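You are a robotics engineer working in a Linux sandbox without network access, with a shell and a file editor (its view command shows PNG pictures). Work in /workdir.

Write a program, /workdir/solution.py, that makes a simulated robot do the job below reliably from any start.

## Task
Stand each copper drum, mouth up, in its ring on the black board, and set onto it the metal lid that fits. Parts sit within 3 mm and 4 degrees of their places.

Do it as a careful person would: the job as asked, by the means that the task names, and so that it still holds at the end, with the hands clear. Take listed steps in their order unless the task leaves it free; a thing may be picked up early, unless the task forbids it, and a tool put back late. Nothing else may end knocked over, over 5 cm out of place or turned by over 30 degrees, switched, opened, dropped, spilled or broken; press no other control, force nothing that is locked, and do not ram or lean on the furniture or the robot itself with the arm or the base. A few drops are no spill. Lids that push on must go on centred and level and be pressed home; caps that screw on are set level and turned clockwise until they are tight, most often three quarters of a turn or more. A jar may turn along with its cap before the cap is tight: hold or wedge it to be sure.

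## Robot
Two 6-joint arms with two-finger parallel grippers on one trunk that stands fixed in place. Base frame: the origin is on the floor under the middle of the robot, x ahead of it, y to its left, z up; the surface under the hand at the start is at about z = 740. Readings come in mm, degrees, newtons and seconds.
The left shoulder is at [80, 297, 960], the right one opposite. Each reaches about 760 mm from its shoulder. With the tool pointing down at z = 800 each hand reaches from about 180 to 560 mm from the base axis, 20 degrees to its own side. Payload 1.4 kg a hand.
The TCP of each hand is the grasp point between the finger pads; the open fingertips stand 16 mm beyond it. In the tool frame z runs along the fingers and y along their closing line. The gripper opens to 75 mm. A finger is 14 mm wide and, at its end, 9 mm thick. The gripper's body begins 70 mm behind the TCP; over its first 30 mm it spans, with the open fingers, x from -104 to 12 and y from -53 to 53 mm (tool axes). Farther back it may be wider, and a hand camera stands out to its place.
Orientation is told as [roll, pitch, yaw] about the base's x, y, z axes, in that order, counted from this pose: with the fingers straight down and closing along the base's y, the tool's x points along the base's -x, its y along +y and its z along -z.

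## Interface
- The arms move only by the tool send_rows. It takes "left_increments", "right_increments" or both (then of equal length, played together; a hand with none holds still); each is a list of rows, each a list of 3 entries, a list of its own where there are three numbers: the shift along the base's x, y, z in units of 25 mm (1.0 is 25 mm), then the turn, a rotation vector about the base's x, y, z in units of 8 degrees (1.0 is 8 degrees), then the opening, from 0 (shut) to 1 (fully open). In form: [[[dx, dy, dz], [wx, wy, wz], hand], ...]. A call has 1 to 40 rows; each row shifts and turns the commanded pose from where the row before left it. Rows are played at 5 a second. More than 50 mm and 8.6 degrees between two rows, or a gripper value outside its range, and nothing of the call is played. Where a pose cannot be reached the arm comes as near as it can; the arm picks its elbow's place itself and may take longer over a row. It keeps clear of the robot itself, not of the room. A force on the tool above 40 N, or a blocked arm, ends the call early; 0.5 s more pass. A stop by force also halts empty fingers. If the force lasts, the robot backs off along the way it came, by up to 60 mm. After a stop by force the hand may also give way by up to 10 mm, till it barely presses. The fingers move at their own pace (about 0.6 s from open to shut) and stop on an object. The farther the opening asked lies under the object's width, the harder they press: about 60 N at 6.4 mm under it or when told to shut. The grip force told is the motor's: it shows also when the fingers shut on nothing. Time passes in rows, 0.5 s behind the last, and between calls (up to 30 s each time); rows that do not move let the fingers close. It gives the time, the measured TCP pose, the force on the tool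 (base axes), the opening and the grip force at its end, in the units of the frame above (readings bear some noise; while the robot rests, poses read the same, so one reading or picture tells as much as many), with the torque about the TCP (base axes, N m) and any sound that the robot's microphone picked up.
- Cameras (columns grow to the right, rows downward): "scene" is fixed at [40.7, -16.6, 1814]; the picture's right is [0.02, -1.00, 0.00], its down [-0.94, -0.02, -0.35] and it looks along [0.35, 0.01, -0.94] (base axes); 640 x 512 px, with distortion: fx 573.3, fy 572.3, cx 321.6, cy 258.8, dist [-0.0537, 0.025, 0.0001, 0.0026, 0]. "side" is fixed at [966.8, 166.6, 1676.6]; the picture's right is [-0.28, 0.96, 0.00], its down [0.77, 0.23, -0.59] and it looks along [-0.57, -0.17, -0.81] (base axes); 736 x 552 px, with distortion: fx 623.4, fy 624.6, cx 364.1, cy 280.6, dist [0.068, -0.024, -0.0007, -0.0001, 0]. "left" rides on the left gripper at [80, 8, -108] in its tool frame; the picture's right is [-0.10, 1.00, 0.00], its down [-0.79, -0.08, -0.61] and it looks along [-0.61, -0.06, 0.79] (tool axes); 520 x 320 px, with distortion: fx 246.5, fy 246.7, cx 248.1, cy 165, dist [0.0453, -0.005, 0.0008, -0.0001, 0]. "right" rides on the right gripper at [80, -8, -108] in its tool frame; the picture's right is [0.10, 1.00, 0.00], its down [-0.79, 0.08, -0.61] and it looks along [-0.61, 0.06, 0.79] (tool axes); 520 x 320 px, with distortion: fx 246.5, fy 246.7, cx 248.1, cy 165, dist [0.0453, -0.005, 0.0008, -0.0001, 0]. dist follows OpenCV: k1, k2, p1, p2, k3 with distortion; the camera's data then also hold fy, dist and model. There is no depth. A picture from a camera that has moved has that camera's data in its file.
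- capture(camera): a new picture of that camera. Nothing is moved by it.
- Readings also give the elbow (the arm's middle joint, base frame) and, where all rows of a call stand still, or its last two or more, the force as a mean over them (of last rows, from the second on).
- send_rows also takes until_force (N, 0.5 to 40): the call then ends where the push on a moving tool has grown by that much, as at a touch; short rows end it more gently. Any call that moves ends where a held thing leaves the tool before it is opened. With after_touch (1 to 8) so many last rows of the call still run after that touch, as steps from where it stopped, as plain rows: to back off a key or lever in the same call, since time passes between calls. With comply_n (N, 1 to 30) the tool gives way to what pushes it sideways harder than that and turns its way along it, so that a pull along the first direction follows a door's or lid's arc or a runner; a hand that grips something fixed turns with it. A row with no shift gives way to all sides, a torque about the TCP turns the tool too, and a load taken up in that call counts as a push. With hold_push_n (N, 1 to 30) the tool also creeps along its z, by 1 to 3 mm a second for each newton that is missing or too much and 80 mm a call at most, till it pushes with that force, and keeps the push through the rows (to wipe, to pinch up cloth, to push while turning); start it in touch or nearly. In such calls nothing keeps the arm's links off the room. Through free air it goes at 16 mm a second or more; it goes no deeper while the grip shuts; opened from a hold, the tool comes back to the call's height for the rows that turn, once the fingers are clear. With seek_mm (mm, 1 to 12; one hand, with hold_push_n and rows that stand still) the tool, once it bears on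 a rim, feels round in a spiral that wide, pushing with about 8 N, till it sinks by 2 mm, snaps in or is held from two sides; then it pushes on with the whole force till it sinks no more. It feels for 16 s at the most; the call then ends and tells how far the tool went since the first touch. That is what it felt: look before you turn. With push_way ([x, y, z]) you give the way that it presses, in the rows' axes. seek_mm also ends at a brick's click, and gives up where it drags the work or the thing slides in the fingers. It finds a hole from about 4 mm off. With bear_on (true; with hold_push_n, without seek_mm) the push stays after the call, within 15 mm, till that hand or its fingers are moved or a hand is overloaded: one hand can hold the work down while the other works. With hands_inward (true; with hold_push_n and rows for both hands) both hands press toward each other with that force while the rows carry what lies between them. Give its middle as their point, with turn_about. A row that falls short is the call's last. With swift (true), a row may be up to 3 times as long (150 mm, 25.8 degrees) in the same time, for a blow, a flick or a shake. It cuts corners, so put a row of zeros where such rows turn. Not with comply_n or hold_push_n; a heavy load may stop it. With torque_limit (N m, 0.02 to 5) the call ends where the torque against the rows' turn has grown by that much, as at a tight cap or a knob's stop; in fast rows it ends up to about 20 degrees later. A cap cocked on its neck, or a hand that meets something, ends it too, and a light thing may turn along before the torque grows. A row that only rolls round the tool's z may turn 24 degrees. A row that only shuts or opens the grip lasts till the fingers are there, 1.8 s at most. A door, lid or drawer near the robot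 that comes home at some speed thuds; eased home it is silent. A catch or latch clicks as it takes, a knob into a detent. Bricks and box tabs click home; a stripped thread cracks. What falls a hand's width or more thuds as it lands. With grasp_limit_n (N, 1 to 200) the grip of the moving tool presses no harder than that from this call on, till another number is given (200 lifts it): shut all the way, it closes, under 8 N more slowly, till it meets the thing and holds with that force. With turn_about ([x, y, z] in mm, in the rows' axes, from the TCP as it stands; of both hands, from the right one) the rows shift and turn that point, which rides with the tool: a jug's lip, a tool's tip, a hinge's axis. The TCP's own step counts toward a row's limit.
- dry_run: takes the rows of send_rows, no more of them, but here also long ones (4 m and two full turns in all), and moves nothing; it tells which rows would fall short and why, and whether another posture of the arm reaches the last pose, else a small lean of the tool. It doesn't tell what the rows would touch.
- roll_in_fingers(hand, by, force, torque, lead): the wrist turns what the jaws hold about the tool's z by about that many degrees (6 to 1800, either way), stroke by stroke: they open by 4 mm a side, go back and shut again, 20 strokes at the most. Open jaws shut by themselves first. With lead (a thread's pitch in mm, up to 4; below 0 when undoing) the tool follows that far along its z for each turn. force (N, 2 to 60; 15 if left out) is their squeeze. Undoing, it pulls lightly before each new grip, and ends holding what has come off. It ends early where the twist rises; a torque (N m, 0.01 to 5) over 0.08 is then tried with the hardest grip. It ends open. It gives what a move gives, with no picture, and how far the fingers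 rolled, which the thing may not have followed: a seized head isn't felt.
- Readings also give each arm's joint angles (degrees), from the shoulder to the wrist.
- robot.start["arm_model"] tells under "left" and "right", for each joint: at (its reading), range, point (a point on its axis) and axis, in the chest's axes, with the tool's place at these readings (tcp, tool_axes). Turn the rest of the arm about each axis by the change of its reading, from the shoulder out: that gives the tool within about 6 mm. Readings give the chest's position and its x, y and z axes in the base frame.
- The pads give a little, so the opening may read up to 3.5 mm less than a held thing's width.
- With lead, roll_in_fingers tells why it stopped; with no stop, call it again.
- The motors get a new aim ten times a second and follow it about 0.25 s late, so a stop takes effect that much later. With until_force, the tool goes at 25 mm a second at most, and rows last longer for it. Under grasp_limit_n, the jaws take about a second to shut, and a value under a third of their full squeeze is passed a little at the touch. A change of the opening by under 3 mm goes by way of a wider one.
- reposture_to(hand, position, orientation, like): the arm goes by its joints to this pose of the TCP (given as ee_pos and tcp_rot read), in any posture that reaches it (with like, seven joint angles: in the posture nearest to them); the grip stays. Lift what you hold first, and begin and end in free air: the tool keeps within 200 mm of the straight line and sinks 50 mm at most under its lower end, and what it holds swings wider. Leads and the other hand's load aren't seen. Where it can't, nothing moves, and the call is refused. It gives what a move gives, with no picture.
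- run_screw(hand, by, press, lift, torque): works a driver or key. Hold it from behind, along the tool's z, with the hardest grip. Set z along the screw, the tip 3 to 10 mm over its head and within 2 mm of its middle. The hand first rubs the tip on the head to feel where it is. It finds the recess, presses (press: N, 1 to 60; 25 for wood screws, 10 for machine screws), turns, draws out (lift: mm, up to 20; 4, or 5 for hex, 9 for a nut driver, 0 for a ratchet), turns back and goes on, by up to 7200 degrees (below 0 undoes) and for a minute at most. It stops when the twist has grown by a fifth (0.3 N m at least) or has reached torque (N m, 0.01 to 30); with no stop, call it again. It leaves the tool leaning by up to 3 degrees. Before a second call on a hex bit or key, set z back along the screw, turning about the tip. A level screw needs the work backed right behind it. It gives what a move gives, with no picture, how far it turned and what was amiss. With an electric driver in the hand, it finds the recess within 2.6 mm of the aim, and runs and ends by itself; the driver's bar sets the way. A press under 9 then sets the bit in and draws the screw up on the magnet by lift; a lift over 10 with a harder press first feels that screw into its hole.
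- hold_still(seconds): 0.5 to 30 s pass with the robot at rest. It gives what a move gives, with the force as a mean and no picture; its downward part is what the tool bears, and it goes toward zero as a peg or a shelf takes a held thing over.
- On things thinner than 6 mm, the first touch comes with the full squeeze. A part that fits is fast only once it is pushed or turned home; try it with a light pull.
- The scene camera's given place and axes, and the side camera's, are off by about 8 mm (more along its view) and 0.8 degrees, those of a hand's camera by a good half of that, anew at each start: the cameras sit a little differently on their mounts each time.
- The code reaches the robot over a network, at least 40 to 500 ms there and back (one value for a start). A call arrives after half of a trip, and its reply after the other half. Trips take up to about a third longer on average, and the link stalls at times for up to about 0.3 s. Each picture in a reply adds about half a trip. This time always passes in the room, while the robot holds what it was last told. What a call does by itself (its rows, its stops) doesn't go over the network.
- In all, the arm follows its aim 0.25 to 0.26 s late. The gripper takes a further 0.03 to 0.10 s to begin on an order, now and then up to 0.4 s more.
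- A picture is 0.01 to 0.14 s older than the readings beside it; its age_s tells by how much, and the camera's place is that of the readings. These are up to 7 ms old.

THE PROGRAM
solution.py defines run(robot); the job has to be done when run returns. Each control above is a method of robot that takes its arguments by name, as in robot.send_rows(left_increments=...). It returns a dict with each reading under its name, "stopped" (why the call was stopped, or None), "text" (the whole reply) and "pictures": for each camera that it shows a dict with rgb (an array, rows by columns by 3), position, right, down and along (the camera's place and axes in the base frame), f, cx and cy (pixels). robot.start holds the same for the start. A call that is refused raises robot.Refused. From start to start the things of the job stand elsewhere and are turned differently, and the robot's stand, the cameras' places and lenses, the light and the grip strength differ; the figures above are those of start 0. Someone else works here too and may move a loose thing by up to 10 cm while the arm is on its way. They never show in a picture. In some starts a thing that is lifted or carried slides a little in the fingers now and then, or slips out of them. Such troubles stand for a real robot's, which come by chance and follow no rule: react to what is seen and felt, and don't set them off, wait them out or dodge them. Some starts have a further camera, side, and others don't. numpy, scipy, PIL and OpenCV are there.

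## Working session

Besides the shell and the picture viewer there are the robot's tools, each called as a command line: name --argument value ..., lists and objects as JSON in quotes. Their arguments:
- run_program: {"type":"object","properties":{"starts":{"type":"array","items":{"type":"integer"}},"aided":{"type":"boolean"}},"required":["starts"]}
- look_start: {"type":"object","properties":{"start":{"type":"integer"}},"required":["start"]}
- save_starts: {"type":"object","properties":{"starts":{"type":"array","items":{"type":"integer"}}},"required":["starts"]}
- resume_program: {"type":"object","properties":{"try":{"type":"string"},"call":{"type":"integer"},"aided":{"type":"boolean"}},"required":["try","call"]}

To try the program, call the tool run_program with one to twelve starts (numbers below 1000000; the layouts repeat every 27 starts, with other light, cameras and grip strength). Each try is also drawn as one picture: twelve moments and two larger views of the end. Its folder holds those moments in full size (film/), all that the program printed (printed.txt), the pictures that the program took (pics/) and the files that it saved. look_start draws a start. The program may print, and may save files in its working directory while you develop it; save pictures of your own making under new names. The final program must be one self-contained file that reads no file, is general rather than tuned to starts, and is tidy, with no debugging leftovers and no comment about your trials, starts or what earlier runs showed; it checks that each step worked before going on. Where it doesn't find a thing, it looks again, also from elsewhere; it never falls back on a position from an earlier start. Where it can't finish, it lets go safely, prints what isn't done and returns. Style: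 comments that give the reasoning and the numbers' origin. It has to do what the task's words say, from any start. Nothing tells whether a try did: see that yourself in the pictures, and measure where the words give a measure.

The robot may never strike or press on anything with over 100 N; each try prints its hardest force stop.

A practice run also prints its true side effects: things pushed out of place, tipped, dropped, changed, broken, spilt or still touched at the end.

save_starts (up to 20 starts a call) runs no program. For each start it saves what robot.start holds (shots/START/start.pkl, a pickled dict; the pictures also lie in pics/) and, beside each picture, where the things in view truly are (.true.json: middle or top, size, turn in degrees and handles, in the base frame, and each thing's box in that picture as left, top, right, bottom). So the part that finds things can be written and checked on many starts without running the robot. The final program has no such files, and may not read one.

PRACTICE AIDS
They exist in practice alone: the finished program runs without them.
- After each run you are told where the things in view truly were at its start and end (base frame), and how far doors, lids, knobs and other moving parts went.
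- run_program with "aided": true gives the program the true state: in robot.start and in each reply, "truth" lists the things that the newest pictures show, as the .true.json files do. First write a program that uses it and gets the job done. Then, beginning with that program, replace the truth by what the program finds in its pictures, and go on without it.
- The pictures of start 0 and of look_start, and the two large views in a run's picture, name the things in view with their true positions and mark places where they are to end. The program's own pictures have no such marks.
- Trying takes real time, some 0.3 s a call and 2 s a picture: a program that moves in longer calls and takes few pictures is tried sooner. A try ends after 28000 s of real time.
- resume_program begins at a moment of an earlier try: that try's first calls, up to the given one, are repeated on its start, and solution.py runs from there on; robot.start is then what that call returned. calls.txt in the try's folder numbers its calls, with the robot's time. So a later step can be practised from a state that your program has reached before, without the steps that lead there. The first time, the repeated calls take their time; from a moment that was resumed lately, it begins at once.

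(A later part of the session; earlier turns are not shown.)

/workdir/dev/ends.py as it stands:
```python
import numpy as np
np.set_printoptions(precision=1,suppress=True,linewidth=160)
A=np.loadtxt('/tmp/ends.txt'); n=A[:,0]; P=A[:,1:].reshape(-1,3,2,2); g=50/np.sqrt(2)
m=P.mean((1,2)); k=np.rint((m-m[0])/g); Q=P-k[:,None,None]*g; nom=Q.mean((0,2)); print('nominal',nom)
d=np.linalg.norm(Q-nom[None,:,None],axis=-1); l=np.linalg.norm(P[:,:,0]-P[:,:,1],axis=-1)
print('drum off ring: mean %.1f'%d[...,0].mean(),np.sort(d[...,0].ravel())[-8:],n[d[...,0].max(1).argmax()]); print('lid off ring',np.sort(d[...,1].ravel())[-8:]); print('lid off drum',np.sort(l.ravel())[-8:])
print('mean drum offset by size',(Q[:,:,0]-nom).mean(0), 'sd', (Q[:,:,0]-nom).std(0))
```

run_program --starts '[5048,5049,5050,5051,5052,5053,5054,5055,5056,5057,5058,5059]'

```text
start 5048: the program ran to its end; ended at 535 s after 255 calls; force stops 0; side effects: none; picture: runs/037_start5048/film.png
truly, at the start (base frame, mm): small sample drum middle [413.0, 174.0, 766.0], turned 91.0 degrees; small sample lid middle [489.0, -237.0, 764.0], turned -82.0 degrees; medium sample drum middle [627.0, 166.0, 770.0], turned 83.0 degrees; medium sample lid middle [350.0, -501.0, 764.0], turned 108.0 degrees; large sample drum middle [505.0, -34.0, 774.0], turned -90.0 degrees; large sample lid middle [547.0, -447.0, 764.0], turned 111.0 degrees
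truly, at the end (base frame, mm): small sample drum middle [338.0, 34.0, 774.0], turned 103.0 degrees; small sample lid middle [337.0, 35.0, 817.0], turned -83.0 degrees; medium sample drum middle [337.0, -88.0, 778.0], turned 25.0 degrees; medium sample lid middle [338.0, -89.0, 825.0], turned 158.0 degrees; large sample drum middle [338.0, -228.0, 782.0], turned -59.0 degrees; large sample lid middle [338.0, -228.0, 833.0], turned 42.0 degrees
All drums stand in their rings with their lids on.

start 5049: the program ran to its end; ended at 415 s after 238 calls; force stops 0; side effects: none; picture: runs/037_start5049/film.png
truly, at the start (base frame, mm): small sample drum middle [364.0, 347.0, 766.0], turned -102.0 degrees; small sample lid middle [494.0, -105.0, 764.0], turned -90.0 degrees; medium sample drum middle [527.0, 267.0, 770.0], turned 7.0 degrees; medium sample lid middle [439.0, -393.0, 764.0], turned 138.0 degrees; large sample drum middle [505.0, 37.0, 774.0], turned -90.0 degrees; large sample lid middle [569.0, -285.0, 764.0], turned -172.0 degrees
truly, at the end (base frame, mm): small sample drum middle [337.0, 106.0, 774.0], turned -121.0 degrees; small sample lid middle [337.0, 106.0, 817.0], turned -129.0 degrees; medium sample drum middle [337.0, -20.0, 778.0], turned 12.0 degrees; medium sample lid middle [337.0, -20.0, 825.0], turned 156.0 degrees; large sample drum middle [338.0, -158.0, 782.0], turned -19.0 degrees; large sample lid middle [338.0, -157.0, 833.0], turned -62.0 degrees
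A step did not work: the medium drum is not where it was seen.
All drums stand in their rings with their lids on.

start 5050: the program ran to its end; ended at 413 s after 247 calls; force stops 0; side effects: none; picture: runs/037_start5050/film.png
truly, at the start (base frame, mm): small sample drum middle [407.0, 167.0, 766.0], turned -22.0 degrees; small sample lid middle [521.0, -221.0, 764.0], turned -93.0 degrees; medium sample drum middle [591.0, 182.0, 770.0], turned 120.0 degrees; medium sample lid middle [441.0, -513.0, 764.0], turned -27.0 degrees; large sample drum middle [540.0, -37.0, 774.0], turned -82.0 degrees; large sample lid middle [576.0, -395.0, 764.0], turned -132.0 degrees
truly, at the end (base frame, mm): small sample drum middle [373.0, -2.0, 774.0], turned -12.0 degrees; small sample lid middle [372.0, -1.0, 817.0], turned -143.0 degrees; medium sample drum middle [372.0, -127.0, 778.0], turned 66.0 degrees; medium sample lid middle [373.0, -126.0, 825.0], turned 13.0 degrees; large sample drum middle [373.0, -265.0, 782.0], turned -41.0 degrees; large sample lid middle [374.0, -264.0, 833.0], turned -2.0 degrees
A step did not work: the large drum is not where it was seen.
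All drums stand in their rings with their lids on.

start 5051: the program ran to its end; ended at 509 s after 252 calls; force stops 0; side effects: none; picture: runs/037_start5051/film.png
truly, at the start (base frame, mm): small sample drum middle [401.0, 163.0, 766.0], turned -171.0 degrees; small sample lid middle [529.0, -212.0, 764.0], turned -90.0 degrees; medium sample drum middle [648.0, 117.0, 770.0], turned -51.0 degrees; medium sample lid middle [414.0, -504.0, 764.0], turned 103.0 degrees; large sample drum middle [540.0, -70.0, 774.0], turned -90.0 degrees; large sample lid middle [571.0, -392.0, 764.0], turned -107.0 degrees
truly, at the end (base frame, mm): small sample drum middle [372.0, 0.0, 774.0], turned -162.0 degrees; small sample lid middle [373.0, 0.0, 817.0], turned -90.0 degrees; medium sample drum middle [372.0, -124.0, 778.0], turned -150.0 degrees; medium sample lid middle [371.0, -124.0, 825.0], turned 143.0 degrees; large sample drum middle [373.0, -265.0, 782.0], turned -19.0 degrees; large sample lid middle [373.0, -265.0, 833.0], turned 163.0 degrees
All drums stand in their rings with their lids on.

start 5052: the program ran to its end; ended at 490 s after 278 calls; force stops 0; side effects: none; picture: runs/037_start5052/film.png
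truly, at the start (base frame, mm): small sample drum middle [392.0, 364.0, 766.0], turned -174.0 degrees; small sample lid middle [556.0, -94.0, 764.0], turned -74.0 degrees; medium sample drum middle [538.0, 221.0, 770.0], turned -89.0 degrees; medium sample lid middle [346.0, -369.0, 764.0], turned -65.0 degrees; large sample drum middle [563.0, 95.0, 774.0], turned -77.0 degrees; large sample lid middle [557.0, -338.0, 764.0], turned -117.0 degrees
truly, at the end (base frame, mm): small sample drum middle [373.0, 141.0, 774.0], turned 167.0 degrees; small sample lid middle [373.0, 142.0, 817.0], turned -83.0 degrees; medium sample drum middle [373.0, 16.0, 778.0], turned -120.0 degrees; medium sample lid middle [372.0, 15.0, 825.0], turned -45.0 degrees; large sample drum middle [373.0, -122.0, 782.0], turned -95.0 degrees; large sample lid middle [373.0, -123.0, 833.0], turned -18.0 degrees
A step did not work: the large drum is not where it was seen.
All drums stand in their rings with their lids on.

start 5053: the program ran to its end; ended at 482 s after 251 calls; force stops 0; side effects: none; picture: runs/037_start5053/film.png
truly, at the start (base frame, mm): small sample drum middle [369.0, 172.0, 766.0], turned 67.0 degrees; small sample lid middle [529.0, -282.0, 764.0], turned -90.0 degrees; medium sample drum middle [566.0, 95.0, 770.0], turned -40.0 degrees; medium sample lid middle [341.0, -466.0, 764.0], turned 135.0 degrees; large sample drum middle [542.0, -136.0, 774.0], turned -96.0 degrees; large sample lid middle [524.0, -490.0, 764.0], turned -45.0 degrees
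truly, at the end (base frame, mm): small sample drum middle [371.0, -72.0, 774.0], turned 74.0 degrees; small sample lid middle [371.0, -71.0, 817.0], turned -140.0 degrees; medium sample drum middle [373.0, -194.0, 778.0], turned 116.0 degrees; medium sample lid middle [373.0, -195.0, 825.0], turned 175.0 degrees; large sample drum middle [374.0, -335.0, 782.0], turned -179.0 degrees; large sample lid middle [373.0, -334.0, 833.0], turned 64.0 degrees
All drums stand in their rings with their lids on.

start 5054: the program ran to its end; ended at 453 s after 242 calls; force stops 0; side effects: none; picture: runs/037_start5054/film.png
truly, at the start (base frame, mm): small sample drum middle [372.0, 143.0, 766.0], turned 157.0 degrees; small sample lid middle [494.0, -319.0, 764.0], turned -92.0 degrees; medium sample drum middle [581.0, 8.0, 770.0], turned -33.0 degrees; medium sample lid middle [408.0, -648.0, 764.0], turned 7.0 degrees; large sample drum middle [512.0, -169.0, 774.0], turned -93.0 degrees; large sample lid middle [547.0, -519.0, 764.0], turned -90.0 degrees
truly, at the end (base frame, mm): small sample drum middle [337.0, -107.0, 774.0], turned -173.0 degrees; small sample lid middle [337.0, -107.0, 817.0], turned -83.0 degrees; medium sample drum middle [337.0, -232.0, 778.0], turned -144.0 degrees; medium sample lid middle [337.0, -233.0, 825.0], turned -29.0 degrees; large sample drum middle [338.0, -370.0, 782.0], turned 176.0 degrees; large sample lid middle [338.0, -370.0, 833.0], turned -174.0 degrees
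A step did not work: the large drum is not where it was seen.
All drums stand in their rings with their lids on.

start 5055: the program ran to its end; ended at 463 s after 234 calls; force stops 0; side effects: none; picture: runs/037_start5055/film.png
truly, at the start (base frame, mm): small sample drum middle [322.0, 58.0, 766.0], turned -172.0 degrees; small sample lid middle [474.0, -296.0, 764.0], turned -108.0 degrees; medium sample drum middle [495.0, -27.0, 770.0], turned -54.0 degrees; medium sample lid middle [327.0, -505.0, 764.0], turned -179.0 degrees; large sample drum middle [470.0, -140.0, 774.0], turned -90.0 degrees; large sample lid middle [570.0, -452.0, 764.0], turned -52.0 degrees
truly, at the end (base frame, mm): small sample drum middle [302.0, -72.0, 774.0], turned -161.0 degrees; small sample lid middle [302.0, -71.0, 817.0], turned -98.0 degrees; medium sample drum middle [302.0, -195.0, 778.0], turned -164.0 degrees; medium sample lid middle [302.0, -195.0, 825.0], turned -129.0 degrees; large sample drum middle [301.0, -335.0, 782.0], turned -161.0 degrees; large sample lid middle [300.0, -335.0, 833.0], turned 68.0 degrees
All drums stand in their rings with their lids on.

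start 5056: the program ran to its end; ended at 577 s after 306 calls; force stops 0; side effects: none; picture: runs/037_start5056/film.png
truly, at the start (base frame, mm): small sample drum middle [375.0, 111.0, 766.0], turned 113.0 degrees; small sample lid middle [459.0, -360.0, 765.0], turned 148.0 degrees; medium sample drum middle [603.0, 10.0, 770.0], turned -131.0 degrees; medium sample lid middle [357.0, -625.0, 764.0], turned -140.0 degrees; large sample drum middle [520.0, -162.0, 774.0], turned -69.0 degrees; large sample lid middle [571.0, -539.0, 764.0], turned -23.0 degrees
truly, at the end (base frame, mm): small sample drum middle [337.0, -106.0, 774.0], turned 134.0 degrees; small sample lid middle [337.0, -107.0, 817.0], turned -175.0 degrees; medium sample drum middle [338.0, -231.0, 778.0], turned -171.0 degrees; medium sample lid middle [338.0, -232.0, 825.0], turned -83.0 degrees; large sample drum middle [338.0, -370.0, 782.0], turned -129.0 degrees; large sample lid middle [338.0, -371.0, 833.0], turned -2.0 degrees
All drums stand in their rings with their lids on.

start 5057: the program ran to its end; ended at 417 s after 231 calls; force stops 0; side effects: none; picture: runs/037_start5057/film.png
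truly, at the start (base frame, mm): small sample drum middle [393.0, 164.0, 766.0], turned 144.0 degrees; small sample lid middle [498.0, -278.0, 764.0], turned 92.0 degrees; medium sample drum middle [536.0, 79.0, 770.0], turned -98.0 degrees; medium sample lid middle [394.0, -445.0, 764.0], turned 57.0 degrees; large sample drum middle [540.0, -70.0, 774.0], turned -90.0 degrees; large sample lid middle [615.0, -418.0, 764.0], turned -155.0 degrees
truly, at the end (base frame, mm): small sample drum middle [374.0, -1.0, 774.0], turned 152.0 degrees; small sample lid middle [373.0, -1.0, 817.0], turned 88.0 degrees; medium sample drum middle [372.0, -125.0, 778.0], turned -170.0 degrees; medium sample lid middle [372.0, -125.0, 825.0], turned 88.0 degrees; large sample drum middle [372.0, -263.0, 782.0], turned -180.0 degrees; large sample lid middle [372.0, -262.0, 833.0], turned 65.0 degrees
A step did not work: the medium drum is not where it was seen.
All drums stand in their rings with their lids on.

start 5058: the program ran to its end; ended at 453 s after 250 calls; force stops 0; side effects: none; picture: runs/037_start5058/film.png
truly, at the start (base frame, mm): small sample drum middle [327.0, 102.0, 766.0], turned -20.0 degrees; small sample lid middle [529.0, -282.0, 764.0], turned -90.0 degrees; medium sample drum middle [557.0, 128.0, 770.0], turned 51.0 degrees; medium sample lid middle [464.0, -609.0, 764.0], turned 145.0 degrees; large sample drum middle [540.0, -140.0, 774.0], turned -90.0 degrees; large sample lid middle [589.0, -420.0, 764.0], turned -63.0 degrees
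truly, at the end (base frame, mm): small sample drum middle [373.0, -72.0, 774.0], turned 12.0 degrees; small sample lid middle [373.0, -71.0, 817.0], turned -130.0 degrees; medium sample drum middle [373.0, -196.0, 778.0], turned -8.0 degrees; medium sample lid middle [372.0, -196.0, 825.0], turned -65.0 degrees; large sample drum middle [373.0, -335.0, 782.0], turned -27.0 degrees; large sample lid middle [372.0, -334.0, 833.0], turned 57.0 degrees
A step did not work: the large drum is not where it was seen.
All drums stand in their rings with their lids on.

start 5059: the program ran to its end; ended at 543 s after 290 calls; force stops 0; side effects: none; picture: runs/037_start5059/film.png
truly, at the start (base frame, mm): small sample drum middle [412.0, 110.0, 766.0], turned 70.0 degrees; small sample lid middle [565.0, -318.0, 764.0], turned -90.0 degrees; medium sample drum middle [549.0, 51.0, 770.0], turned -51.0 degrees; medium sample lid middle [404.0, -633.0, 764.0], turned -57.0 degrees; large sample drum middle [604.0, -124.0, 774.0], turned -76.0 degrees; large sample lid middle [595.0, -515.0, 764.0], turned 147.0 degrees
truly, at the end (base frame, mm): small sample drum middle [408.0, -107.0, 774.0], turned -62.0 degrees; small sample lid middle [407.0, -106.0, 817.0], turned 180.0 degrees; medium sample drum middle [408.0, -230.0, 778.0], turned -131.0 degrees; medium sample lid middle [407.0, -231.0, 825.0], turned -77.0 degrees; large sample drum middle [408.0, -368.0, 782.0], turned -147.0 degrees; large sample lid middle [408.0, -369.0, 833.0], turned -103.0 degrees
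All drums stand in their rings with their lids on.
```

```bash
cd /workdir && cat > /tmp/ends.txt <<'E'
5024 373 0 372 0 372 -125 373 -126 374 -263 375 -263
5025 372 139 373 140 373 16 373 17 372 -121 372 -122
5026 373 -73 372 -73 372 -194 373 -194 373 -335 373 -334
5027 338 -108 338 -108 337 -230 337 -230 336 -369 336 -368
5028 302 -72 302 -73 302 -197 303 -197 302 -335 302 -334
5029 337 -108 337 -108 338 -231 337 -231 338 -370 338 -370
5030 374 0 373 0 372 -124 372 -124 373 -263 372 -263
5031 374 -71 373 -71 372 -196 372 -197 373 -335 373 -334
5032 409 -107 408 -106 408 -230 408 -230 406 -368 407 -368
5033 372 -70 373 -71 374 -197 373 -197 372 -333 374 -333
5034 337 -37 336 -36 337 -160 337 -160 336 -299 337 -299
5035 303 -71 302 -70 303 -196 303 -196 301 -334 301 -334
5036 374 -71 373 -71 372 -195 372 -196 373 -334 373 -334
5037 373 -71 373 -70 372 -194 372 -195 373 -335 373 -334
5038 303 -71 302 -72 302 -196 302 -197 302 -335 302 -335
5039 409 -106 408 -106 408 -232 408 -232 407 -370 408 -371
5040 337 104 337 105 338 -20 338 -20 337 -158 337 -159
5041 373 -2 372 -2 372 -125 373 -125 371 -263 371 -262
5042 302 -71 302 -71 302 -195 302 -195 302 -335 302 -335
5043 374 -70 373 -70 373 -195 374 -195 373 -333 374 -333
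5044 301 -72 301 -71 302 -196 302 -196 303 -335 303 -334
5045 374 -71 373 -71 373 -196 373 -197 373 -334 373 -334
5046 338 -35 337 -35 338 -161 338 -160 338 -299 337 -299
5047 338 35 338 36 338 -89 338 -90 338 -228 338 -228
5048 338 34 337 35 337 -88 338 -89 338 -228 338 -228
5049 337 106 337 106 337 -20 337 -20 338 -158 338 -157
5050 373 -2 372 -1 372 -127 373 -126 373 -265 374 -264
5051 372 0 373 0 372 -124 371 -124 373 -265 373 -265
5052 373 141 373 142 373 16 372 15 373 -122 373 -123
5053 371 -72 371 -71 373 -194 373 -195 374 -335 373 -334
5054 337 -107 337 -107 337 -232 337 -233 338 -370 338 -370
5055 302 -72 302 -71 302 -195 302 -195 301 -335 300 -335
5056 337 -106 337 -107 338 -231 338 -232 338 -370 338 -371
5057 374 -1 373 -1 372 -125 372 -125 372 -263 372 -262
5058 373 -72 373 -71 373 -196 372 -196 373 -335 372 -334
5059 408 -107 407 -106 408 -230 407 -231 408 -368 408 -369
E
python3 dev/ends.py; cat runs/03[567]_*/printed.txt | sed -E 's/(small|medium|large) (drum|lid)/PART/; s/(left|right) arm stopped in row [0-9]+ \((left|right) hand\)//' | sort | uniq -c; md5sum solution.py runs/03[567]_*/solution.py | cut -c1-32 | uniq -c
```

```text
nominal [[ 372.8   -0.6]
 [ 372.7 -125. ]
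 [ 372.7 -263.5]]
drum off ring: mean 1.0 [1.8 1.8 1.9 1.9 1.9 1.9 2.1 2.6] 5032.0
lid off ring [1.8 1.9 1.9 2.  2.1 2.2 2.3 2.3]
lid off drum [1.4 1.4 1.4 1.4 1.4 1.4 1.4 2. ]
mean drum offset by size [[ 0.2 -0.2]
 [-0.   0.1]
 [-0.  -0.1]] sd [[0.7 0.9]
 [0.5 0.9]
 [0.8 0.8]]
      2 A step did not work: the : the held thing left the tool; the commanded pose is now the measured one.
      4 A step did not work: the PART is not to be seen in the hand.
     12 A step did not work: the PART is not where it was seen.
      2 A step did not work: the PART slid in the fingers and was set back.
     36 All drums stand in their rings with their lids on.
     37 f8d607ac96736fa0e40877d34748eeb9
```

View /workdir/runs/037_start5059/film.png

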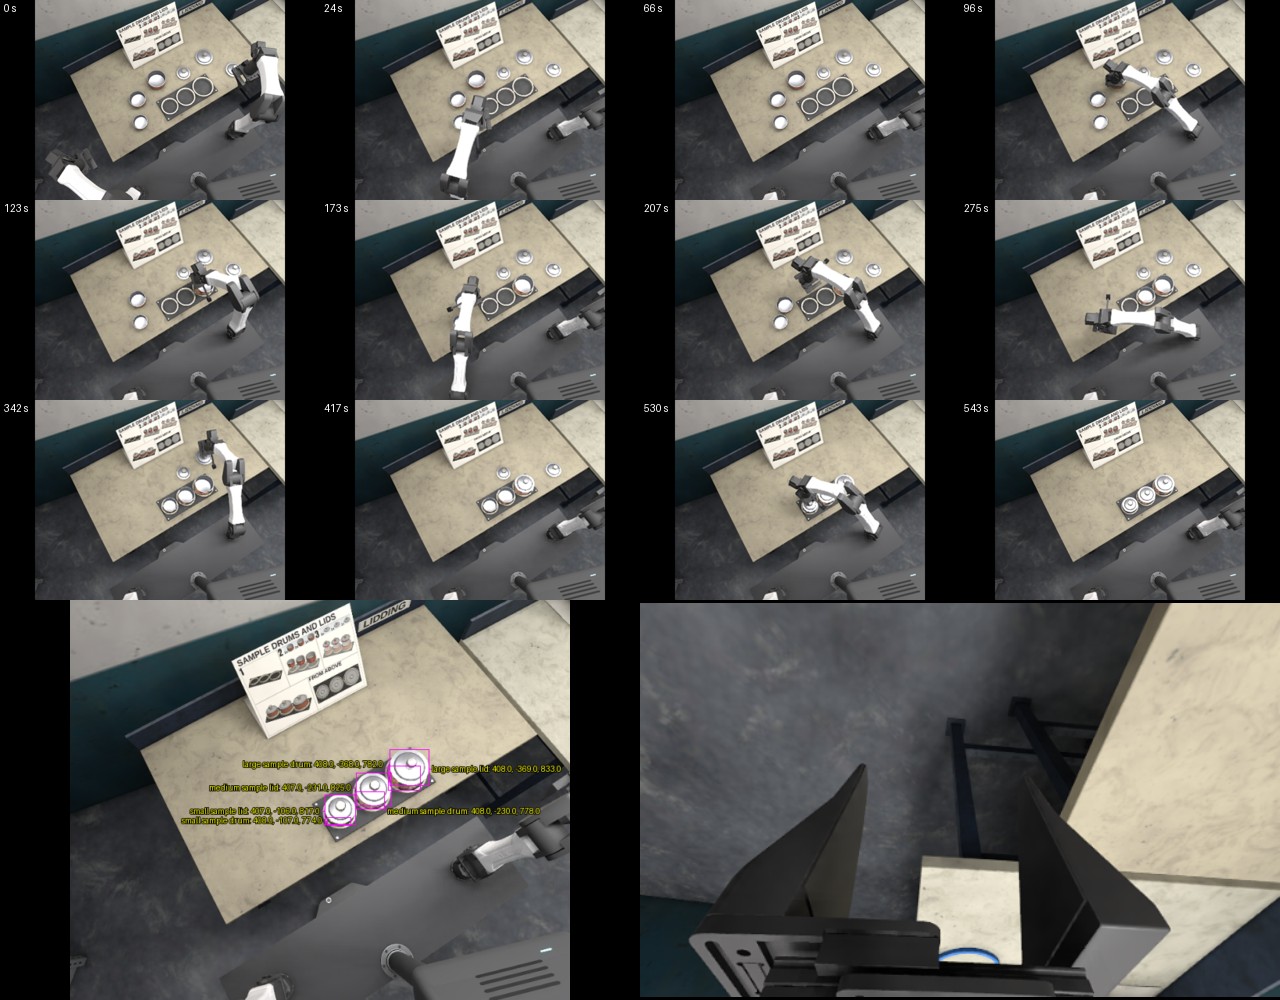

